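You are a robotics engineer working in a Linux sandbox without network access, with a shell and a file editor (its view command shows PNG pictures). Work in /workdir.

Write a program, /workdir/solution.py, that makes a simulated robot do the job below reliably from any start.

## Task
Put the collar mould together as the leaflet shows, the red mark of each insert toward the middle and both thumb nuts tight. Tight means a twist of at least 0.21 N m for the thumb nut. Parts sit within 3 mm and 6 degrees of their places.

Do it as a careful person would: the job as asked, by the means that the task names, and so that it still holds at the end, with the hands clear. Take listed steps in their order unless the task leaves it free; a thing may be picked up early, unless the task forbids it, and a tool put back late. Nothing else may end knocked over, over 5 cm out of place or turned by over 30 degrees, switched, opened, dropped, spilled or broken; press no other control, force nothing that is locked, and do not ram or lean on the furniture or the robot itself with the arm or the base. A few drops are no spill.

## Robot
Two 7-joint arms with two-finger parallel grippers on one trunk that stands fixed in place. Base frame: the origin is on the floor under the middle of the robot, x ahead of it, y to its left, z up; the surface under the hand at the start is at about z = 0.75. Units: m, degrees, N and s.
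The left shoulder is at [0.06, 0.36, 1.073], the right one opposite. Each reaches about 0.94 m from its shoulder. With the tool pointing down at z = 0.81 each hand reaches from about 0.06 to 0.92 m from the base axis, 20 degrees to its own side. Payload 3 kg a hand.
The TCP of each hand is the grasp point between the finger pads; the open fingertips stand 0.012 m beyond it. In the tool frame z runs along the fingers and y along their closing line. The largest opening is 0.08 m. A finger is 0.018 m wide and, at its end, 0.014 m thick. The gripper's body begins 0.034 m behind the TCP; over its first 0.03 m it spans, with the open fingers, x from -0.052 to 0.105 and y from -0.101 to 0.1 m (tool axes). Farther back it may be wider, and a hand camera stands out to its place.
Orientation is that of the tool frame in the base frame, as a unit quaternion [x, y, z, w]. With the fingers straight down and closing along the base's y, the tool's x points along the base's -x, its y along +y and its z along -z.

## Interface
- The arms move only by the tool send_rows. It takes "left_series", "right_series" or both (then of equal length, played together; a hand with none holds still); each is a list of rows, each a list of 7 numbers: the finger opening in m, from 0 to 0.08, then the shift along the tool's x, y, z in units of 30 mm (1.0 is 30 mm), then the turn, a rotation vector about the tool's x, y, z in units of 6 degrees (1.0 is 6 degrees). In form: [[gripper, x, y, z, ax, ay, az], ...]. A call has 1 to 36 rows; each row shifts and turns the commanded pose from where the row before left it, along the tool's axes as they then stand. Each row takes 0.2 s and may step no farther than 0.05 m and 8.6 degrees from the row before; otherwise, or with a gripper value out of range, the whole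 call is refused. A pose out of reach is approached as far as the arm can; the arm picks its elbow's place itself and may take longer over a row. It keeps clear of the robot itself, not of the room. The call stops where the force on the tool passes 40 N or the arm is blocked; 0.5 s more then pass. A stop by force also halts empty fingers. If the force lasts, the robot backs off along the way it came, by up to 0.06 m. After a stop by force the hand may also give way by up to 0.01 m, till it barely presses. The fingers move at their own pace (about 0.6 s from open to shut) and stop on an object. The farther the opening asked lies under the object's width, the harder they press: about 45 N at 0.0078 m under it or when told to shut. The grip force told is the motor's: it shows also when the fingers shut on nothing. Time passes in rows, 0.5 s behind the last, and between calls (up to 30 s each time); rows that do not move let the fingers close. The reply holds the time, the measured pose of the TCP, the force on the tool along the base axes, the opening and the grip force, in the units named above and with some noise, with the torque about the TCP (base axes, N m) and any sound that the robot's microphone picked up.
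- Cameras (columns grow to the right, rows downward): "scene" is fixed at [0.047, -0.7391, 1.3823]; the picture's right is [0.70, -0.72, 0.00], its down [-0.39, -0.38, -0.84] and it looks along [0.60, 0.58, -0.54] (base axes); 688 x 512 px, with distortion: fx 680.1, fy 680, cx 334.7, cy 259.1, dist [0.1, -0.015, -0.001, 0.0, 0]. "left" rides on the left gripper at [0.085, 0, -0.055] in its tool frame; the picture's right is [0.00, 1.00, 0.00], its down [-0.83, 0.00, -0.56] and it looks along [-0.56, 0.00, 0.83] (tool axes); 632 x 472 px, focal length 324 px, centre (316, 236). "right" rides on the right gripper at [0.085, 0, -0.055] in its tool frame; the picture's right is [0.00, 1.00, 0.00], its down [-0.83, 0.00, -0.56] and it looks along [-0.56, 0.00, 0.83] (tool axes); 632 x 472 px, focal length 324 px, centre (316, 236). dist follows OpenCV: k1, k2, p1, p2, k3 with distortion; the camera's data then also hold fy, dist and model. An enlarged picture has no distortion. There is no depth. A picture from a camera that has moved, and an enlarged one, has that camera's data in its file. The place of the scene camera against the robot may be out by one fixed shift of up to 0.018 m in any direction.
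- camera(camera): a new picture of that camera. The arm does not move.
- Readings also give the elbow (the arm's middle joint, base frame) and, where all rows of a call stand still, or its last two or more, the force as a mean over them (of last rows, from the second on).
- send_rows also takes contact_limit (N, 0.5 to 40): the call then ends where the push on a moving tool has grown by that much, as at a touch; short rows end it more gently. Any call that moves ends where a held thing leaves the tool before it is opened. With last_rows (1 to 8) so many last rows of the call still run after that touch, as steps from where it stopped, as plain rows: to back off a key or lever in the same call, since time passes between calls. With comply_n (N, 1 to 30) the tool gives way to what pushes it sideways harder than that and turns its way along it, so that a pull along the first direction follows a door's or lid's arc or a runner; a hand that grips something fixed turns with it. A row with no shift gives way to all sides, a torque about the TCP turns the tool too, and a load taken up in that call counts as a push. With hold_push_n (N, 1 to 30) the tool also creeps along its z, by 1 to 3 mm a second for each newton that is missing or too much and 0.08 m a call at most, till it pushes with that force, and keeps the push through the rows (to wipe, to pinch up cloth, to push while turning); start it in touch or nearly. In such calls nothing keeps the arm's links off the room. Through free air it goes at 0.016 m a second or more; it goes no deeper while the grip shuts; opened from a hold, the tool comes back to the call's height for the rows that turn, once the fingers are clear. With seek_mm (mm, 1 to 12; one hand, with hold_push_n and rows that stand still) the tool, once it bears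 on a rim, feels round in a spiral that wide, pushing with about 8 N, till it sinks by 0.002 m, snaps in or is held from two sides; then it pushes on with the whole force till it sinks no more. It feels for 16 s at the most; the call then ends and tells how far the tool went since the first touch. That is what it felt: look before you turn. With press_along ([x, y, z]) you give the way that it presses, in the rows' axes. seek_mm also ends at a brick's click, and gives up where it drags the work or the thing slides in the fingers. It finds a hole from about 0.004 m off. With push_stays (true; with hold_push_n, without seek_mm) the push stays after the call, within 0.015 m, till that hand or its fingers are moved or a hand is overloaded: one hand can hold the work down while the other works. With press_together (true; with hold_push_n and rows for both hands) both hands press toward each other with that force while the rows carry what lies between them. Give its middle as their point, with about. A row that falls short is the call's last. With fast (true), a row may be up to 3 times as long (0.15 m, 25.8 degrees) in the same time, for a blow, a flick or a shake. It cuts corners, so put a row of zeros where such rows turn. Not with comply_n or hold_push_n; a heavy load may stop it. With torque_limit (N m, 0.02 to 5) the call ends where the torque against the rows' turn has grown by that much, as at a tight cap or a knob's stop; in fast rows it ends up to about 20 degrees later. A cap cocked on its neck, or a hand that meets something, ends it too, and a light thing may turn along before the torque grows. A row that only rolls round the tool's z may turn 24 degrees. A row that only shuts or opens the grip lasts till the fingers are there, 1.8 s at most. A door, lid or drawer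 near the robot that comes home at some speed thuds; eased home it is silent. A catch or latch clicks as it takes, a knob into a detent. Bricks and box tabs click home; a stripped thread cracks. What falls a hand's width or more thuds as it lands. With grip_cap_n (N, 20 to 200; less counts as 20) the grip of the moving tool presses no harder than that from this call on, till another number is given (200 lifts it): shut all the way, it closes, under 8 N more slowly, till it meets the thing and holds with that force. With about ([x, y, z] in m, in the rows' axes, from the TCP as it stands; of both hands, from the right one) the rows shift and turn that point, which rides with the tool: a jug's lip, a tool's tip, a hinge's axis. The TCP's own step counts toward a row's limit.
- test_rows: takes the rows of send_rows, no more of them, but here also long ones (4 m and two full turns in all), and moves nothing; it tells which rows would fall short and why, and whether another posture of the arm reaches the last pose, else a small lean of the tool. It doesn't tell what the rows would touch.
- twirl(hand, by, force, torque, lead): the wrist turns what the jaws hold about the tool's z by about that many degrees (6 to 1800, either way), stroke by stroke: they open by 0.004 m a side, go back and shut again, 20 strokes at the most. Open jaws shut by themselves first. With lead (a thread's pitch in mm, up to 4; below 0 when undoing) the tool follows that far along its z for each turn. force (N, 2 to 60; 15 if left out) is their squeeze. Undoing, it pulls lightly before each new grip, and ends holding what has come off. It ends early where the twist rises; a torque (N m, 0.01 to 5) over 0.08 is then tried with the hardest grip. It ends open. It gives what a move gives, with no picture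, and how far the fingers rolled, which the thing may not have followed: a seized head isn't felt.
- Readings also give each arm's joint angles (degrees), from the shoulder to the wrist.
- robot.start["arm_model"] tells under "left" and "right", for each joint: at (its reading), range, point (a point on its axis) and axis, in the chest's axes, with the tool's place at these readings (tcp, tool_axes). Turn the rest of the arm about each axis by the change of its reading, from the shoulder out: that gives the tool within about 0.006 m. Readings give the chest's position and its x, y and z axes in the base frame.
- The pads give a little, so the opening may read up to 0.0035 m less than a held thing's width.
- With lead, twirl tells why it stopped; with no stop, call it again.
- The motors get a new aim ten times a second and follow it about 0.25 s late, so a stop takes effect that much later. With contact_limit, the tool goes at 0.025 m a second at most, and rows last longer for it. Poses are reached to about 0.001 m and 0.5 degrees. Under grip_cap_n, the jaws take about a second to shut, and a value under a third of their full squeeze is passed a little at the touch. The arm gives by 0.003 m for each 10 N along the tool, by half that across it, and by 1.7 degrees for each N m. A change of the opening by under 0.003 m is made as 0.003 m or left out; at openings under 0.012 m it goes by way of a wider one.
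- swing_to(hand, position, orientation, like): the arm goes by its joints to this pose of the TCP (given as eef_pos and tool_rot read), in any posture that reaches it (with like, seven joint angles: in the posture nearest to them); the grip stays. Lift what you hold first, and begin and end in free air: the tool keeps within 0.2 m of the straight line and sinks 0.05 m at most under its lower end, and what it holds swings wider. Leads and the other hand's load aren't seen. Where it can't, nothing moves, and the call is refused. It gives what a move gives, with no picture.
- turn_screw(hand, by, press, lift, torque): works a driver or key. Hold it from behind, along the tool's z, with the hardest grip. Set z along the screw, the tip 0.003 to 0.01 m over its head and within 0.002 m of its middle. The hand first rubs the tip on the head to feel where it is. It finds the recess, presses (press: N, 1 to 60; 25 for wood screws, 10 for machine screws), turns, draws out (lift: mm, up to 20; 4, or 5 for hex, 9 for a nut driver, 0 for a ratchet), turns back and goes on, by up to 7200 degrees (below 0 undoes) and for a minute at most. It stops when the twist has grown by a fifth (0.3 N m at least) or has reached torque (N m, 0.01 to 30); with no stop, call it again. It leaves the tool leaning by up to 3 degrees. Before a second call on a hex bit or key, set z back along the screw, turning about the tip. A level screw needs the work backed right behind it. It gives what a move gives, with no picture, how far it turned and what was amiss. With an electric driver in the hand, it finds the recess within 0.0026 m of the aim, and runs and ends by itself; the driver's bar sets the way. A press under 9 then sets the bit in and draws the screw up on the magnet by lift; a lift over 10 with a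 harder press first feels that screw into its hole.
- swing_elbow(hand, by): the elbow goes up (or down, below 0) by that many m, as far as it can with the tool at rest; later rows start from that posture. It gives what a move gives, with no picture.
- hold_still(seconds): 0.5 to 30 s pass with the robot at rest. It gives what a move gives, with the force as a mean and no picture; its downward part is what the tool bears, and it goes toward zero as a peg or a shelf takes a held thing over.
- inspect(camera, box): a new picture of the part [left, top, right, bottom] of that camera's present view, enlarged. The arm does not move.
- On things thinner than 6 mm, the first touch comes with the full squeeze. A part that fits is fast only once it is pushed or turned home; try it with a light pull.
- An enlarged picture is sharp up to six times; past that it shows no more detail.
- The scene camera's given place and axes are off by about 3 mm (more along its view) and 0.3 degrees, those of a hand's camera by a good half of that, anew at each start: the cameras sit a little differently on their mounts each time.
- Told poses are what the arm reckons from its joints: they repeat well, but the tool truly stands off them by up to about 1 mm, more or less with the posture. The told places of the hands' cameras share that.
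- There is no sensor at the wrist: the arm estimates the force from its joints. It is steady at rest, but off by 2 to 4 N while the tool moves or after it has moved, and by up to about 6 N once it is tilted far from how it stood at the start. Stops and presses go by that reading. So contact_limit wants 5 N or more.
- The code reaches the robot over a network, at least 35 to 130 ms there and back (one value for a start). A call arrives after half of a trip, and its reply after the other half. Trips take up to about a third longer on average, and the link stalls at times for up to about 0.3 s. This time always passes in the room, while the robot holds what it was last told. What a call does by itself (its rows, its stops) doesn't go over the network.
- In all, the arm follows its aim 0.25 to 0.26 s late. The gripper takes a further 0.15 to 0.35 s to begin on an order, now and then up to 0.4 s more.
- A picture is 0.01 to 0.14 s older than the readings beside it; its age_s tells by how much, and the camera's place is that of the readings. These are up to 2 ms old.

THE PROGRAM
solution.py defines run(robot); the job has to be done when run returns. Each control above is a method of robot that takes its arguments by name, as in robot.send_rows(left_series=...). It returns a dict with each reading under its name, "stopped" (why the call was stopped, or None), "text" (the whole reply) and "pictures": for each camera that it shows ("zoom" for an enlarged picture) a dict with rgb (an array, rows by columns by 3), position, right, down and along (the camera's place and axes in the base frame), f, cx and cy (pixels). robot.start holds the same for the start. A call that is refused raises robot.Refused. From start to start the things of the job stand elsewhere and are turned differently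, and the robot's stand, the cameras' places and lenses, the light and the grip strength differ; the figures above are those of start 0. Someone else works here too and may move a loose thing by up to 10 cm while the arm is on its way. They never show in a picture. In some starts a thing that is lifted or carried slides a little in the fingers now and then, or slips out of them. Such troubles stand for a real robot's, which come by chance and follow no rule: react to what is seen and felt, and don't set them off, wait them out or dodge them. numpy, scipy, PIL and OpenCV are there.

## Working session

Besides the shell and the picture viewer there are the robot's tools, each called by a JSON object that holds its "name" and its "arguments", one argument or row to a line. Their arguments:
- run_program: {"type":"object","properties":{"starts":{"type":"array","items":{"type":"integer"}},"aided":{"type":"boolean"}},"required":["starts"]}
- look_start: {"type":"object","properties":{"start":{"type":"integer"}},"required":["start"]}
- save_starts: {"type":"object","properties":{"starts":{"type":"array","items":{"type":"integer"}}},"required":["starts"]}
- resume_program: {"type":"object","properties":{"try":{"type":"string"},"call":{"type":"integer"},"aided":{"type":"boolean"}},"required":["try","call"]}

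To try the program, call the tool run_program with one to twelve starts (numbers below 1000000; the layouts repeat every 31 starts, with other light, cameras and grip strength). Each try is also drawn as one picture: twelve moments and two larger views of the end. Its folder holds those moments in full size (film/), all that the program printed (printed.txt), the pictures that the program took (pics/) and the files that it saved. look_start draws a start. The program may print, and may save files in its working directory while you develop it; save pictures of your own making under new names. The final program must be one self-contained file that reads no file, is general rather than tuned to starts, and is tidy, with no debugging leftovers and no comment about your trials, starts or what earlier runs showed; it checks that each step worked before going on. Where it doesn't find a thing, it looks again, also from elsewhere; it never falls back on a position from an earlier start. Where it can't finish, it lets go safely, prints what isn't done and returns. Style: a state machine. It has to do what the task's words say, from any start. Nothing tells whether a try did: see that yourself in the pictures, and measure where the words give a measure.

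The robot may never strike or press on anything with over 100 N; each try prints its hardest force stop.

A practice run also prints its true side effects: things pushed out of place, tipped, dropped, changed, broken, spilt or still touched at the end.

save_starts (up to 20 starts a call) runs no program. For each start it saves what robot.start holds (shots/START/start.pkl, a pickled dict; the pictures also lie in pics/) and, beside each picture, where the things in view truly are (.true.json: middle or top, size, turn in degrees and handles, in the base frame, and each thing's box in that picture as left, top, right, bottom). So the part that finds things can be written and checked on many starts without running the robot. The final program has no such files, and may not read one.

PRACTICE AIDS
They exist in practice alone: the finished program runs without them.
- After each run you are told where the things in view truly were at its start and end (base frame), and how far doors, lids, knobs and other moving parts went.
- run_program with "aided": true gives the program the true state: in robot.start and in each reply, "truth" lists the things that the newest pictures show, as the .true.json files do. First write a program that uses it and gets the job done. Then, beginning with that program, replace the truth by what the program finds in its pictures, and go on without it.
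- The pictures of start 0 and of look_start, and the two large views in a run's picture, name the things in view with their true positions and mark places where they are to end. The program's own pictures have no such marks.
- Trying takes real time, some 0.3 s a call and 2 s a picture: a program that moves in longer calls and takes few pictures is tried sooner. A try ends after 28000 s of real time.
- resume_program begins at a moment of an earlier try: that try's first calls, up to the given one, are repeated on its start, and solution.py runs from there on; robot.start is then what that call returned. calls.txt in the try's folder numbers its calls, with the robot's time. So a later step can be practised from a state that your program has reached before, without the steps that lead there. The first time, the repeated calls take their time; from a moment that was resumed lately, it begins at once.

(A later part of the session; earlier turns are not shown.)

```bash
cd /workdir && cat src/d_view.py src/e_search.py
```

```text
# ---------------------------------------------------------------- pictures

def sample(image, pixels):
    """Reads an image between its pixels; zero beyond its border."""
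    flat = np.clip(np.nan_to_num(pixels, nan=-9), -9, 9999).astype(np.float32).reshape(-1, 2)
    count = len(flat)
    flat = np.vstack([flat, np.zeros((1000 - count % 1000, 2), np.float32)]).reshape(-1, 1000, 2)
    values = cv2.remap(image, flat, None, cv2.INTER_LINEAR).reshape(-1, *image.shape[2:])
    return values[:count].reshape(*pixels.shape[:-1], *image.shape[2:])


class View:
    """A picture from a hand camera, with what the hand hides of it."""

    def __init__(self, picture, tool, opening, mount=None):
        self.rgb = np.asarray(picture["rgb"])[..., :3].astype(np.float32)
        self.size = np.array(self.rgb.shape[1::-1])
        self.focal = picture["f"]
        self.middle = np.array([picture["cx"], picture["cy"]]) - 0.5
        self.tool, self.opening = tool, opening
        self.cover = Shape().add(fingers(opening), tool, edges=False)
        axes = Rotation.from_matrix(np.column_stack([picture["right"], picture["down"], picture["along"]]))
        told = frame(np.array(picture["position"]) * 1000 - TABLE_ORIGIN, axes.as_matrix())
        self.remount(inverse(tool) @ told if mount is None else mount)
        tone = cv2.GaussianBlur(np.log(self.rgb + 20), (0, 0), 0.9)
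        self.slope_u = cv2.Sobel(tone, -1, 1, 0, scale=1 / 8)
        self.slope_v = cv2.Sobel(tone, -1, 0, 1, scale=1 / 8)
        self.grain = max(0.002, float(np.median(np.linalg.norm(self.slope_u[::4, ::4], axis=2))))

    def remount(self, mount):
        self.mount = mount
        self.camera = self.tool @ mount
        self.eye = self.camera[:3, 3]

    def tints(self):
        """For each tint, the pixels that have it, judged against the colour of the table."""
        tone = np.log(cv2.GaussianBlur(self.rgb, (0, 0), 0.8) + 6)
        low, high = np.percentile(tone[..., 1], (55, 90))
        tone -= np.median(tone[(tone[..., 1] >= low) & (tone[..., 1] <= high)], 0)
        light, red, blue = tone[..., 1], tone[..., 0] - tone[..., 1], tone[..., 2] - tone[..., 1]
        grey = (np.abs(red) < 0.3) & (np.abs(blue) < 0.3)
        return {"brass": (blue < -0.38) & (red < -0.65 * blue), "blue": blue - red > 0.45, "steel": grey,
                "copper": (red > 0.22) & (red > -0.65 * blue) & (blue < -0.08), "black": grey & (light < -0.75)}

    def project(self, points):
        local = (points - self.eye) @ self.camera[:3, :3]
        depth = np.where(local[..., 2:] > 5, local[..., 2:], np.nan)
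        return np.nan_to_num(self.middle + self.focal * local[..., :2] / depth, nan=-1e4)

    def on_level(self, pixels, z):
        """Where the rays through these pixels meet the level z."""
        flat = (np.asarray(pixels, float) - self.middle) / self.focal
        rays = np.concatenate([flat, np.ones_like(flat[..., :1])], -1) @ self.camera[:3, :3].T
        return self.eye + rays * (z - self.eye[2]) / np.minimum(rays[..., 2:], -1e-3)

    def inside(self, pixels, margin=3):
        return np.all((pixels > margin) & (pixels < self.size - 1 - margin), -1)

    def pixel_size(self, point):
        return np.linalg.norm(point - self.eye) / self.focal

    def mask(self, shape, pose=np.eye(4), grown=0):
        """The pixels that a shape covers."""
        image = np.zeros(self.rgb.shape[:2], np.uint8)
        for corners, _ in shape.solids:
            pixels = self.project(apply(pose, corners))
            pixels = pixels[pixels[:, 0] > -1e4]
            if len(pixels) > 2:
                cv2.fillConvexPoly(image, cv2.convexHull(np.clip(pixels, -9e3, 9e3).astype(np.int32)), 1)
        return cv2.dilate(image, np.ones((2 * grown + 1, 2 * grown + 1), np.uint8)) > 0

    def edges(self, shape, pose, covered=True):
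        """The shape's visible edge points in the world, with their pixels and picture normals."""
        points, tangents = shape.seen_from(apply(inverse(pose), self.eye))
        points, tangents = apply(pose, points), tangents @ pose[:3, :3].T
        pixels = self.project(points)
        keep = self.inside(pixels)
        if covered:
            keep[keep] = ~self.cover.hides(points[keep], self.eye, 1.0)
        points, pixels = points[keep], pixels[keep]
        along = unit(self.project(points + 0.2 * tangents[keep]) - pixels)
        return points, pixels, along[:, ::-1] * [-1, 1]

    def edginess(self, pixels, normals):
        """How clearly an edge with that normal passes through each pixel (0 to 1), and its strength."""
        du, dv = sample(self.slope_u, pixels), sample(self.slope_v, pixels)
        nu, nv = normals[..., :1], normals[..., 1:]
        across = ((du * nu + dv * nv) ** 2).sum(-1)
        along = ((du * nv - dv * nu) ** 2).sum(-1)
        clear = np.maximum(across - 3 * along, 0) / (across + along + (3.5 * self.grain) ** 2)
        return clear, np.sqrt(across)

    def nearest_edges(self, pixels, normals, reach):
        """For each pixel, the offset along its normal to the likeliest edge, and how clear that is."""
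        steps = np.arange(-np.ceil(reach) - 1, np.ceil(reach) + 1.1, 0.5)
        clear, strength = self.edginess(pixels[:, None] + steps[:, None] * normals[:, None], normals[:, None])
        before, here, after = strength[:, :-2], strength[:, 1:-1], strength[:, 2:]
        merit = clear[:, 1:-1] * here ** 0.3 * ((here >= before) & (here > after))
        best = np.argmax(merit * np.exp(-(steps[1:-1] / reach) ** 2), 1)
        rows = np.arange(len(pixels))
        before, here, after = before[rows, best], here[rows, best], after[rows, best]
        fine = 0.25 * (before - after) / np.minimum(before - 2 * here + after, -1e-9)
        return steps[best + 1] + np.clip(fine, -0.25, 0.25), clear[rows, best + 1] * (merit[rows, best] > 0)


def fit(views, shape, pose, leeway, reach=2.0, axes=np.eye(3), covered=True):
    """Lays a shape's edges on those of the pictures.

    leeway tells how far the pose may shift along and turn about the axes. Returns the pose and
    the share of the visible edges that were found.
    """
    leeway = np.array(leeway, float) + 1e-6
    change, start, found = np.zeros(6), pose, []
    for share in (1.0, 1.0, 0.7, 0.5, 0.35, 0.25, 0.2, 0.2):
        system, side, found = np.diag(1 / leeway ** 2), -change / leeway ** 2, []
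        for view in views:
            points, pixels, normals = view.edges(shape, pose, covered)
            if len(points) < 6:
                continue
            size = view.pixel_size(points.mean(0))
            window = max(1.5, share * reach / size, 0.6 / size)
            offsets, clear = view.nearest_edges(pixels, normals, window)
            slope = np.stack([((view.project(points + 0.1 * axis) - pixels) * normals).sum(1) * 10
                              for axis in np.eye(3)], 1)
            jacobian = np.hstack([slope @ axes, np.radians(np.cross(points - pose[:3, 3], slope)) @ axes])
            weight = clear / (1 + (offsets / (0.5 * window)) ** 2) ** 2 / (4 * max(1.0, 0.4 / size) ** 2)
            system += jacobian.T @ (jacobian * weight[:, None])
            side += jacobian.T @ (weight * offsets)
            found.append((clear > 0.3) & (np.abs(offsets) < max(1.0, 0.7 / size)))
        change += np.linalg.solve(system, side)
        pose = frame(start[:3, 3] + axes @ change[:3], turn(axes @ change[3:]) @ start[:3, :3])
    found = np.concatenate(found) if found else np.zeros(0)
    return pose, float(found.sum() / max(len(found), 30))


def shifted_best(view, shape, poses, shifts, covered=True, sharp=False):
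    """The best of many shifts of these poses, by the edges that each one meets; if sharp, shading does not count."""
    best, best_merit = poses[0], -1.0
    for pose in poses:
        points, _, normals = view.edges(shape, pose, covered)
        if len(points) < 6:
            continue
        every = max(1, len(points) // 150)
        pixels, normals = view.project(points[::every] + shifts[:, None]), normals[::every]
        merit, strength = view.edginess(pixels, normals)
        if sharp:
            step = 0.6 * normals / view.pixel_size(points[0])
            beside = np.minimum(view.edginess(pixels + step, normals)[1], view.edginess(pixels - step, normals)[1])
            merit *= np.clip(1 - beside / (strength + 1e-9), 0, 1)
        merit = merit.mean(1)
        if merit.max() > best_merit:
            best, best_merit = at(*shifts[merit.argmax()]) @ pose, merit.max()
    return best


def turned(pose, vectors):
    """A pose turned about its origin by each of these rotation vectors."""
    return [frame(pose[:3, 3], turn(vector) @ pose[:3, :3]) for vector in vectors]


def grid(extent, step):
    line = np.arange(-int(extent / step), int(extent / step) + 1) * step
    return np.array([(x, y, 0.0) for x in line for y in line])


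def find_mount(views):
    """The camera's true pose in the tool's frame, from where the open fingers show in its pictures."""
    mounts = []
    for view in views:
        shape = Shape().add(fingers(view.opening), at(*-view.mount[:3, 3]))
        shape.solids = []
        told = view.tool @ at(*view.mount[:3, 3])
        sight = unit(view.tool[:3, 3] - view.eye)
        shifts = np.vstack([grid(7, 0.6) @ view.camera[:3, :3].T + depth * sight for depth in range(-10, 11)])
        pose = shifted_best(view, shape, [told], shifts, covered=False)
        pose, found = fit([view], shape, pose, (3, 3, 3, 0.15, 0.15, 0.15), 1.5, view.tool[:3, :3], covered=False)
        if found > 0.55:
            mounts.append(at(*view.mount[:3, 3]) @ inverse(pose) @ view.camera)
    if not mounts:
        return None
    rotation = Rotation.from_matrix([mount[:3, :3] for mount in mounts]).mean().as_matrix()
    return frame(np.median([mount[:3, 3] for mount in mounts], 0), rotation)


def toward_mark(views, pose):
    """An insert's pose, turned so that its x points to the red mark, and how plain that mark is."""
    patch = np.array([(radius, y, 25.7) for radius in (19.5, 21, 22.5) for y in (-1, 0, 1)])
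    redness = np.zeros(6)
    for corner in range(6):
        points, tones = apply(pose @ at(yaw=60 * corner), patch), []
        for view in views:
            pixels = view.project(points)
            seen = view.inside(pixels) & ~view.cover.hides(points, view.eye, 1.0)
            tones += list(np.log(sample(view.rgb, pixels[seen]) + 6) @ [1, -1, 0])
        redness[corner] = np.percentile(tones, 70) if tones else np.nan
    redness = np.nan_to_num(redness, nan=np.nanmin(np.append(redness, 1)))
    second, first = np.argsort(redness)[-2:]
    return pose @ at(yaw=60 * first), redness[first] - redness[second]


# ---------------------------------------------------------------- finding things

def cells_between(low, high, size):
    xs, ys = (np.arange(a, b, size) for a, b in zip(low, high))
    return np.stack(np.meshgrid(xs, ys, [0.0], indexing="ij"), -1)[:, :, 0]


CELL = 2.5
CORNER = np.array([150.0, -700.0])
CELLS = cells_between(CORNER, (1100, 700), CELL)


class Search:
    """Looks for things, cell by cell, in pictures taken from high above the table."""

    def __init__(self, views, cells=CELLS):
        self.views, self.cells = views, cells
        self.cell = span(cells[0, 0], cells[0, 1])
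        self.tints = [view.tints() for view in views]
        self.free = [~view.mask(view.cover, grown=5) for view in views]
        self.things = []

    def peaks(self, values, count, apart):
        """The highest cells of a map, with their values."""
        values = values.copy()
        for _ in range(count):
            cell = np.unravel_index(values.argmax(), values.shape)
            yield cell, values[cell]
            values[np.linalg.norm(self.cells - self.cells[cell], axis=2) < max(20, apart)] = 0

    def note(self, thing):
        self.things.append(thing)
        for view, free, tints in zip(self.views, self.free, self.tints):
            covered = view.mask(thing.shape, thing.pose, grown=2)
            free &= ~(covered & ~tints["black"] if thing.kind is BLOCK else covered)

    def chart(self, kind, levels):
        """These levels from above: the direction of their edges in two layers, and the kind's tint in a third."""
        total, seen = 0.0, 0.0
        for (view, tints, free), z in itertools.product(zip(self.views, self.tints, self.free), levels):
            pixels = view.project(self.cells + UP * z)
            layers = sample(np.dstack([view.rgb, tints[kind.tint]]).astype(np.float32), pixels)
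            valid = sample(free.astype(np.float32), pixels) > 0.9
            tone = np.log(layers[..., :3] + 20)
            dx, dy = cv2.Sobel(tone, -1, 0, 1, scale=1 / 8), cv2.Sobel(tone, -1, 1, 0, scale=1 / 8)
            energy = (dx * dx + dy * dy).sum(2) + 0.04 ** 2
            edges = np.dstack([(dx * dx - dy * dy).sum(2), (2 * dx * dy).sum(2)]) / energy[..., None]
            edges *= cv2.erode(valid.astype(np.float32), np.ones((3, 3)))[..., None]
            total, seen = total + np.dstack([edges, (layers[..., 3] - 0.5) * valid]), seen + valid
        return (total / np.maximum(seen, len(levels))[..., None]).astype(np.float32)

    def likeness(self, kind):
        """For each cell, how well the kind's top face matches there, and at which yaw."""
        radius = np.linalg.norm(kind.face, axis=1).max()
        small = radius < 10
        half = int(radius / self.cell) + (6 if small else 2)
        levels = (5, 20, 36) if kind is GUIDE_PIN else (kind.top,)
        chart = np.pad(self.chart(kind, levels), ((half, half), (half, half), (0, 0)))
        on_top = np.abs(kind.shape.points[:, 2] - kind.top) < 0.5
        yaws = [0] if small or not kind.period else np.arange(0, kind.period, 500 / (half * self.cell))
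        maps = []
        for yaw in yaws:
            pattern = np.zeros((2 * half + 1, 2 * half + 1, 3), np.float32)
            face = np.zeros(pattern.shape[:2], np.uint8)
            outline = apply(at(yaw=yaw), lifted(kind.face, 0))[:, 1::-1] / self.cell + half
            cv2.fillConvexPoly(face, np.round(outline).astype(np.int32), 1)
            if small:
                around = 1 - cv2.dilate(face, np.ones((7, 7), np.uint8))
                pattern[..., 2] = face / face.sum() - around / around.sum()
            else:
                pattern[..., 2] = face / face.sum() * (0.1 if kind.tint == "steel" else 0.6)
                cells = np.round(apply(at(yaw=yaw), kind.shape.points[on_top]) / self.cell).astype(int) + half
                x, y, _ = apply(at(yaw=yaw), kind.shape.tangents[on_top]).T
                normals = np.column_stack([y * y - x * x, -2 * x * y, 0 * x])
                np.add.at(pattern, (cells[:, 0], cells[:, 1]), normals / len(x))
            maps.append(cv2.matchTemplate(chart, pattern, cv2.TM_CCORR))
        return np.max(maps, 0), np.array(yaws)[np.argmax(maps, 0)]

    def tinted(self, kind, pose):
        """The share of the top face that has the kind's tint."""
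        points = apply(pose, lifted(np.vstack([kind.face * share for share in (0.6, 0.75, 0.9)]), kind.top))
        hits = [sample(np.dstack([tints[kind.tint] & free, free]).astype(np.float32), view.project(points))
                for view, tints, free in zip(self.views, self.tints, self.free)]
        tinted, seen = np.vstack(hits).sum(0)
        return tinted / max(seen, len(points) / 2)

    def settle(self, kind, shape, guess):
        """Fits a shape near a guess. Returns the pose and the share of its edges found."""
        shape = among(shape, guess, self.things)
        view = max(self.views, key=lambda v: len(v.edges(shape, guess)[0]) / v.pixel_size(guess[:3, 3]))
        if kind is LEAFLET:
            guesses = [guess @ at(*PRINTED_BUSH, 0, yaw) @ at(*np.negative(PRINTED_BUSH)) for yaw in range(-24, 25, 3)]
            guess = max(guesses, key=lambda pose: view.edginess(*view.edges(shape, pose)[1:])[0].sum())
        pose = shifted_best(view, shape, turned(guess, small_turns(kind, 1)), grid(2 if kind is CORE_PIN else 5, 1))
        pose, share = fit(self.views, shape, pose, resting(kind), 3)
        pose = at(*pose[:2, 3], guess[2, 3], yaw_of(pose))
        return toward_mark(self.views, pose)[0] if kind is INSERT else pose, share

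    def guesses(self, kind, count):
        if kind is CORE_PIN:
            for block, side, x in itertools.product(of_kind(self.things, BLOCK), (-1, 1), CORE_HOLES):
                yield block.pose @ at(side * x, 0, 4), 0.5
            return
        likeness, yaws = self.likeness(kind)
        offset = at(yaw=-90) @ at(*np.negative(PRINTED_BUSH)) if kind is LEAFLET else np.eye(4)
        for cell, value in self.peaks(likeness, count + (6 if kind is LEAFLET else 3), np.ptp(kind.face[:, 1])):
            if value > 0.3:
                yield at(*self.cells[cell], yaws[cell]) @ offset, value

    def leads(self, kind, floor, where):
        """Points among these cells at which a part may lie anyhow on that floor, each with its likeness."""
        level = floor + min(kind.width / 2, kind.top * 0.7)

        def matching(face, period):
            return self.likeness(replace(kind, shape=Shape().loop(face, level, 1), face=face, top=level, period=period))[0]

        if kind in PINS:
            likeness = 1.5 * (matching(rectangle(38, kind.width - 5), 180) - matching(rectangle(100, kind.width - 5), 180))
        else:
            likeness = matching(kind.face, 180) if kind is PLATE else matching(ring(0.47 * kind.width), 0)
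        return [(value, self.cells[cell] + UP * level) for cell, value in self.peaks(likeness * where, 4, kind.width) if value > 0.2]

    def find(self, kind, count, shape, earlier=()):
        """Finds up to that many things of a kind, trying their earlier poses too."""
        found = []
        for guess, likeness in [*self.guesses(kind, count), *((pose, 0.5) for pose in earlier)] if count else ():
            if kind is BASE and earlier and guess[:3, 0] @ earlier[0][:3, 0] < 0:
                guess = guess @ at(yaw=180)
            pose, share = self.settle(kind, shape, guess)
            if share > kind.doubt and (kind in (LEAFLET, CORE_PIN) or self.tinted(kind, pose) > 0.6):
                found.append((share + likeness, Thing(kind, pose, shape)))
        for _, thing in sorted(found, key=lambda entry: -entry[0]):
            same = of_kind(self.things, kind)
            if len(same) < count and all(span(thing.place, other.place) > kind.width for other in same):
                self.note(thing)


def resting(kind):
    """How far a fit may shift and turn a thing that stands on the table."""
    return 2, 2, 0.6, 0.1, 0.1, 3 if kind.period else 0


def small_turns(kind, count):
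    """Turns about the vertical that move a thing's rim by a few millimetres each."""
    step = 150 / np.linalg.norm(kind.face, axis=1).max()
    return [UP * step * k for k in range(-count, count + 1)] if kind.period and kind is not LEAFLET else [UP * 0]


def locate(views, thing, others):
    """The pose of a thing in pictures from near by, or None if it is not about where it was."""
    shape = among(thing.shape, thing.pose, others)
    pose = shifted_best(views[0], shape, turned(thing.pose, small_turns(thing.kind, 2)), grid(7, 0.7))
    pose, share = fit(views, shape, pose, resting(thing.kind), 2)
    return pose if share > thing.kind.doubt + 0.1 else None


def locate_held(views, kind, hold):
    """The pose, in the tool's frame, of a thing between the fingers, or None if it cannot be made out."""
    tool = views[0].tool
    axes, leeway = tool[:3, :3], np.array([2, 0.4, 1, 0.7, 3, 1.0 if kind.period else 0])
    best, best_share = fit(views, kind.shape, tool @ hold, leeway, 3, axes)
    if best_share < 0.7:
        shifts = grid(16, 1)[:, [0, 2, 1]] @ axes.T
        turns = [axes[:, 1] * angle for angle in range(-30, 31, 2 if kind is PLATE else 5)]
        turns += small_turns(kind, 4) if kind is INSERT else []
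        pose = shifted_best(views[-1], kind.shape, turned(tool @ hold, turns), shifts)
        for _ in range(3):
            pose, share = fit(views, kind.shape, pose, leeway * (3, 1, 6, 1, 2, 3), 2, axes)
        if share > best_share + 0.06:
            best, best_share = pose, share
    return inverse(tool) @ best if best_share > 0.7 * kind.doubt + 0.05 else None
```

```bash
cd /workdir && cat src/f_room.py src/g_plan.py
```

```text
# ---------------------------------------------------------------- reach and clearance

SHOULDERS = {"left": np.array([60.0, 360.0, 323.0]), "right": np.array([60.0, -360.0, 323.0])}
FINGERTIP = 12.0
PITCHES = np.array([0, 10, -10, 20, -20, 29, -29, 37, -37, -44])


def tool_at(position, yaw=0.0, pitch=0.0):
    """A tool pose with the fingers down; a pitch above 0 points them away from the camera's side."""
    return frame(position, turn(UP * yaw) @ turn([0, -pitch, 0]) @ np.diag([-1.0, 1.0, -1.0]))


def wrist_middle(side, positions):
    """The tool's yaw at these positions when the last joint is in the middle of its range."""
    out = positions - SHOULDERS[side]
    return np.degrees(np.arctan2(out[..., 1], out[..., 0])) + (-45 if side == "left" else 45)


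def strain(side, tools):
    """How near each tool pose is to the arm's limits: 0 at ease, infinite beyond them."""
    positions, axes = tools[..., :3, 3], tools[..., :3, 2]
    cost = 0.0
    for lift in (0, 50):
        out = positions + UP * lift - 207 * axes - SHOULDERS[side]
        along = (out * axes).sum(-1)
        stretch = np.hypot(np.sqrt((out * out).sum(-1) - along ** 2) - 88, along)
        cost += np.where((stretch > 711) | (stretch < 275), np.inf, (np.maximum(np.abs(stretch - 500) - 170, 0) / 32) ** 2)
    yaws = np.degrees(np.arctan2(-tools[..., 0, 1], tools[..., 1, 1]))
    twist = np.abs(wrap(yaws - wrist_middle(side, positions)))
    return cost + np.where(twist > 155, np.inf, np.maximum(twist - 115, 0) / 30 + twist / 1000)


@lru_cache(None)
def hand_outline(opening):
    """Points on the fingers and points on the gripper's body, in the tool's frame."""
    rows = ((0, FINGERTIP), (7, FINGERTIP), (14, FINGERTIP), (14, 0), (21, -14), (28, -26))
    tips = [(x, side * (opening / 2 + y), z) for x in (-9, 0, 9) for side in (-1, 1) for y, z in rows]
    body = [(x * share, y, z) for x, z in ((24, -35), (32, -70), (32, -102)) for share in (-1, 0, 1)
            for y in np.linspace(-102, 102, 13)]
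    camera = [(x, y, z) for x, z in ((45, -65), (62, -50), (78, -34), (95, -38), (106, -55)) for y in (-18, 0, 18)]
    wrist = [(x, y, z) for x, y in ring(52, sides=12) for z in (-120, -180, -250)]
    return np.array(tips), np.array(body + camera + wrist, float)


class Relief:
    """The height of the things on the table, cell by cell, widened by several margins."""

    def __init__(self, things):
        height = np.zeros(CELLS.shape[:2], np.float32)
        for thing in things:
            for corners, planes in thing.shape.solids:
                cells = np.round((apply(thing.pose, corners)[:, 1::-1] - CORNER[::-1]) / CELL).astype(np.int32)
                under = cv2.fillConvexPoly(np.zeros(height.shape, np.uint8), cv2.convexHull(cells), 1) > 0
                roofs = planes @ inverse(thing.pose)
                roofs = roofs[roofs[:, 2] > 0.1]
                tops = (-(CELLS[under] @ roofs[:, :3].T + roofs[:, 3]) / roofs[:, 2]).min(1)
                height[under] = np.maximum(height[under], tops)
        self.maps = {cells: cv2.dilate(height, cv2.getStructuringElement(cv2.MORPH_ELLIPSE, (2 * cells + 1,) * 2))
                     for cells in (1, 3, 8)}

    def height(self, points, margin):
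        cells = np.clip(np.round((points[..., :2] - CORNER) / CELL).astype(int), 0, np.array(CELLS.shape[:2]) - 1)
        return self.maps[margin][cells[..., 0], cells[..., 1]]

    def lift(self, tools, points, margin):
        """How far each tool pose has to rise for these points of the tool to be clear."""
        points = np.einsum("nij,kj->nki", tools[:, :3, :3], points) + tools[:, None, :3, 3]
        return (self.height(points, margin) - points[..., 2]).max(1)

    def crowding(self, tools, opening):
        """How near the open hand comes to things at each pose: 0 if clear, infinite if it touches."""
        tips, body = hand_outline(round(opening))
        touches = (self.lift(tools, tips, 1) > 0.5) | (self.lift(tools, body, 3) > -1)
        return np.where(touches, np.inf, 0.5 * (self.lift(tools, tips, 3) > 0.5) + (self.lift(tools, body, 8) > -6))

    def headroom(self, tools, opening, load):
        """How far each tool pose has to rise for the hand and the points of its load to travel freely."""
        tips, body = hand_outline(round(opening))
        return np.maximum(self.lift(tools, np.vstack([tips, load]), 8), self.lift(tools, body, 3)) + 12


# ---------------------------------------------------------------- planning

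GYRATION = 110.0        # radius at which the table's friction acts on the base


@dataclass
class Leg:
    """One carry: a hand takes a thing at one tool pose and brings it to a goal."""
    cost: float
    side: str
    grasp: np.ndarray
    goal: np.ndarray
    thing: Thing = None
    seat: Seat = None


@dataclass
class Pull:
    """A move of the base, which is too heavy to lift: where on its axis it is held, and the poses that it passes."""
    handle: float
    way: np.ndarray


def opening_for(kind):
    return kind.width + {PLATE: 19, INSERT: 16}.get(kind, 12)


def relay_cost(kind):
    return {CORE_PIN: 14, PLATE: 9, GUIDE_PIN: 5}.get(kind, 3.5)


@lru_cache(None)
def grasps(kind):
    """Tool poses in the thing's frame, by yaw and by pitch, and what each one costs."""
    yaws = np.arange(0, 360, {PLATE: 180, BASE: 90}.get(kind, 15))
    pitches = PITCHES[:{PLATE: 5, BASE: 7}.get(kind)]
    tools = []
    for yaw, pitch in itertools.product(yaws, pitches):
        short = heading(yaw) * np.sign(pitch) * kind.width / 4 * (abs(pitch) > 35)
        raised = min(abs(pitch) / 8, 3) if kind in (PLATE, BASE) else 0
        tools.append(tool_at(UP * (kind.hold - 2 + raised) - short, yaw, pitch) @ at(z=-2))
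    skew = np.abs(wrap(yaws, 60)) / 8 * (kind is INSERT)
    return np.reshape(tools, (len(yaws), len(pitches), 4, 4)), skew[:, None] + np.abs(pitches) / 16


@lru_cache(None)
def rim_of(kind):
    """Points on the outline that a thing covers on the table."""
    outline = kind.face if kind.period else ring(kind.width / 2, sides=8)
    return Shape().loop(rectangle(426, 195) + [0, 97] if kind is LEAFLET else outline, 0, 16).points


class Planner:
    """Chooses hands, grasps and places among the things as they are known now."""

    def __init__(self, things, room, shunned=()):
        self.things, self.room, self.shunned = things, room, shunned
        self.base = of_kind(things, BASE)[0]

    def without(self, thing):
        return Relief([other for other in self.things if other is not thing])

    def grasp_costs(self, side, kind, pose, relief, seated=False):
        """What it costs this hand to stand at each grasp of a thing at that pose."""
        tools, costs = grasps(kind)
        tools = pose @ tools
        costs = costs + strain(side, tools)
        if seated and kind is INSERT:
            costs[np.arange(len(costs)) % 12 > 0] = np.inf
        for tool in (tool for hand, tool in self.shunned if hand == side):
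            near = np.linalg.norm(tools[..., :3, 3] - tool[:3, 3], axis=-1) < 20
            costs += 6 * near * (np.linalg.norm(tools[..., :3, :3] - tool[:3, :3], axis=(-1, -2)) < 0.42)
        reached = np.isfinite(costs)
        costs[reached] += relief.crowding(tools[reached], opening_for(kind))
        return costs

    def legs(self, kind, start, goal, relief, seated):
        """All single carries from a pose to a goal. Only an insert's mark fixes the goal's yaw."""
        legs = []
        for side in SHOULDERS:
            here = self.grasp_costs(side, kind, start, relief)
            if not np.isfinite(here).any():
                continue
            there = self.grasp_costs(side, kind, goal, relief, seated)
            count = len(here)
            for shift in (0,) if kind in (INSERT, BASE) else range(count):
                turned = goal @ at(yaw=shift * 360 / count)
                costs = here + np.roll(there, -shift, 0) + abs(wrap(yaw_of(turned) - yaw_of(start))) / 400
                best = np.unravel_index(costs.argmin(), costs.shape)
                if np.isfinite(costs[best]):
                    legs.append(Leg(costs[best], side, start @ grasps(kind)[0][best], turned))
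        return sorted(legs, key=lambda leg: leg.cost)

    def spots(self, thing, relief, toward, avoid):
        """Free places on the table for a thing, those on its way first."""
        (near, right), (far, left) = self.room
        places = np.array([(x, y, 0.0) for x in np.arange(near, far, 15) for y in np.arange(right, left, 20)])
        places = places[np.argsort(np.linalg.norm(places - thing.place, axis=1) + 1.2 * np.linalg.norm(places - toward, axis=1))]
        yaws = {INSERT: range(0, 360, 45), PLATE: range(0, 180, 30)}.get(thing.kind, (0,))
        poses = []
        for yaw in yaws:
            points = places[:, None] + apply(at(yaw=yaw), np.vstack([rim_of(thing.kind), rim_of(thing.kind) / 3]))
            free = (relief.height(points, 8).max(1) == 0) & (points[..., :2] >= self.room[0]).all((1, 2))
            free &= (points[..., :2] <= self.room[1]).all((1, 2))
            if avoid is not None:
                free &= avoid.height(points, 8).max(1) == 0
            poses += [(index, yaw) for index in np.flatnonzero(free)]
        return [at(*places[index], yaw) for index, yaw in sorted(poses)]

    def relay(self, thing, target, future, avoid=None):
        """Carries to a free place from which one more carry takes the thing to its target."""
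        relief, legs = self.without(thing), []
        if not any(np.isfinite(self.grasp_costs(side, thing.kind, thing.pose, relief)).any() for side in SHOULDERS):
            return legs
        for spot in self.spots(thing, relief, target[:3, 3], avoid):
            onward = self.legs(thing.kind, spot, target, future, True)[:1]
            for leg in self.legs(thing.kind, thing.pose, spot, relief, False)[:1] if onward else ():
                leg.cost += onward[0].cost + relay_cost(thing.kind) + len(legs) / 60
                legs.append(leg)
            if len(legs) >= 60:
                break
        return legs

    def toward_seat(self, seat):
        """The carries that bring a part to this seat or nearer to it, the best first."""
        target, legs = self.base.pose @ seat.offset, []
        for thing in of_kind(self.things, seat.kind):
            relief = self.without(thing)
            direct = self.legs(thing.kind, thing.pose, target, relief, True)
            for leg in direct:
                leg.seat = seat
            easy = direct and direct[0].cost < 4
            for leg in direct + ([] if easy else self.relay(thing, target, relief)):
                leg.thing = thing
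                legs.append(leg)
        return sorted(legs, key=lambda leg: leg.cost)

    def pulls(self, handle):
        """For many straight pulls at a handle on its axis, the poses that the base passes as it trails behind."""
        start, shares, ways = self.base.pose @ at(handle), np.linspace(0, 1, 7), []
        for shift in grid(210, 15):
            lag = wrap(yaw_of(start) + 180 * (handle < 0) - np.degrees(np.arctan2(shift[1], shift[0])))
            fading = np.exp(-shares * np.linalg.norm(shift) * abs(handle) / (STUD ** 2 + GYRATION ** 2))
            turns = 2 * np.degrees(np.arctan(np.tan(np.radians(lag / 2)) * fading)) - lag
            if not handle or abs(lag) < 110:
                ways.append([at(*share * shift) @ start @ at(yaw=yaw) @ at(-handle) for share, yaw in zip(shares, turns)])
        return np.array(ways)

    def blocking(self, ways):
        """The other things and, for each way of the base, which of them stand in it."""
        others = [thing for thing in self.things if thing is not self.base]
        ways = np.linalg.inv(ways)
        blocked = np.zeros((len(ways), len(others)), bool)
        for column, thing in enumerate(others):
            points = apply(thing.pose, rim_of(thing.kind))
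            local = ways[..., :2, :3] @ points.T + ways[..., :2, 3:]
            gaps = (np.abs(local) - [[120], [48]]).max(-2).min(-1)
            blocked[:, column] = gaps.min(1) < np.minimum(11, gaps[:, 0] - 1)
        return others, blocked

    def filling(self, kind, seats, goals):
        """What it costs to fill these seats of one kind, for each pose of the base."""
        tools, costs = (table[:, :5] for table in grasps(kind))
        alone, parts = Relief([self.base]), of_kind(self.things, kind)
        seats = seats[:len(parts)]
        picks = np.array([[self.grasp_costs(side, kind, part.pose, self.without(part)) for side in SHOULDERS] for part in parts])
        table = np.zeros((len(seats), len(parts), len(goals)))
        for row, seat in enumerate(seats):
            crowding = alone.crowding((self.base.pose @ seat.offset @ tools).reshape(-1, 4, 4), opening_for(kind))
            own = costs + crowding.reshape(costs.shape)
            if kind is INSERT:
                own[np.arange(len(own)) % 12 > 0] = np.inf
            places = np.stack([own + strain(side, goals[:, None, None] @ (seat.offset @ tools)) for side in SHOULDERS], 1)
            for column, pick in enumerate(picks):
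                paired = pick[..., :5] + (places if kind is INSERT else places.min(2, keepdims=True))
                relayed = min(pick.min(), 20) + places.min((1, 2, 3)) + relay_cost(kind)
                table[row, column] = np.minimum(np.minimum(paired.min((1, 2, 3)), relayed), 60)
            if kind is NUT:
                table[row] += np.minimum(2 * places[..., 0].min((1, 2)), 60)
        orders = itertools.permutations(range(len(parts)), len(seats))
        return np.min([table[np.arange(len(seats)), list(order)].sum(0) for order in orders], 0)

    def base_costs(self, seats, handle, ways):
        """What each pull costs, together with the work that it leaves the hands."""
        goals = ways[:, -1]
        tools, costs = grasps(BASE)
        ends = ways[:, [0, -1], None, None] @ (at(handle) @ tools)
        costs = np.min([(costs + strain(side, ends).sum(1)).min((1, 2)) for side in SHOULDERS], 0)
        distance = np.linalg.norm((goals - self.base.pose) @ [handle, 0, 0, 1], axis=1)
        costs = np.where(distance > 1, costs / 2 + distance / 80 + 2 + (handle != 0), 0)
        others, blocked = self.blocking(ways)
        fees = [np.inf if thing.kind in (BLOCK, LEAFLET, PLATE, CORE_PIN) else relay_cost(thing.kind) for thing in others]
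        costs += np.where(blocked, fees, 0).sum(1)
        corners = goals[:, :2, :3] @ lifted(BASE.face, 0).T + goals[:, :2, 3:]
        costs[((corners < self.room[0, :, None] - 3) | (corners > self.room[1, :, None] + 3)).any((1, 2))] = np.inf
        free = np.isfinite(costs)
        for kind in {seat.kind for seat in seats} & {thing.kind for thing in others} if free.any() else ():
            costs[free] += self.filling(kind, [seat for seat in seats if seat.kind is kind], goals[free])
        for leaflet, seat in itertools.product(of_kind(self.things, LEAFLET), seats):
            x, y, _ = apply(inverse(leaflet.pose), (goals @ seat.offset)[:, :3, 3]).T
            gap = np.hypot(np.maximum(np.abs(x) - 213, 0), np.maximum(-y, 0))
            costs += np.where(gap < 54, 30, np.maximum(70 - gap, 0) / 40)
        return costs

    def best_pull(self, seats):
        """The pull that brings the base to where the hands can fill these seats; None if it stands well."""
        options = []
        for handle in (0, -STUD, STUD):
            ways = self.pulls(handle)
            costs = self.base_costs(seats, handle, ways)
            options.append((costs.min(), Pull(handle, ways[costs.argmin()])))
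        cost, pull = min(options, key=lambda option: option[0])
        return pull if np.isfinite(cost) and not np.allclose(pull.way[0], pull.way[-1]) else None

    def toward_pull(self, pull, seats):
        """The carries that clear the base's way or, once that is clear, the pull itself."""
        others, blocked = self.blocking(pull.way[None])
        goal = pull.way[-1]
        if blocked.any():
            thing = others[blocked[0].argmax()]
            way = [Thing(BASE, pose, self.base.shape) for pose in pull.way]
            future = Relief([other for other in others if other is not thing] + way[-1:])
            targets = [goal @ seat.offset for seat in seats if seat.kind is thing.kind]
            legs = [leg for target in targets for leg in self.relay(thing, target, future, Relief(way))]
        else:
            thing, handle = self.base, at(pull.handle)
            legs = self.legs(BASE, thing.pose @ handle, goal @ handle, self.without(thing), False)
            legs = [Leg(leg.cost, leg.side, leg.grasp, goal) for leg in legs]
        for leg in legs:
            leg.thing = thing
        return sorted(legs, key=lambda leg: leg.cost)
```

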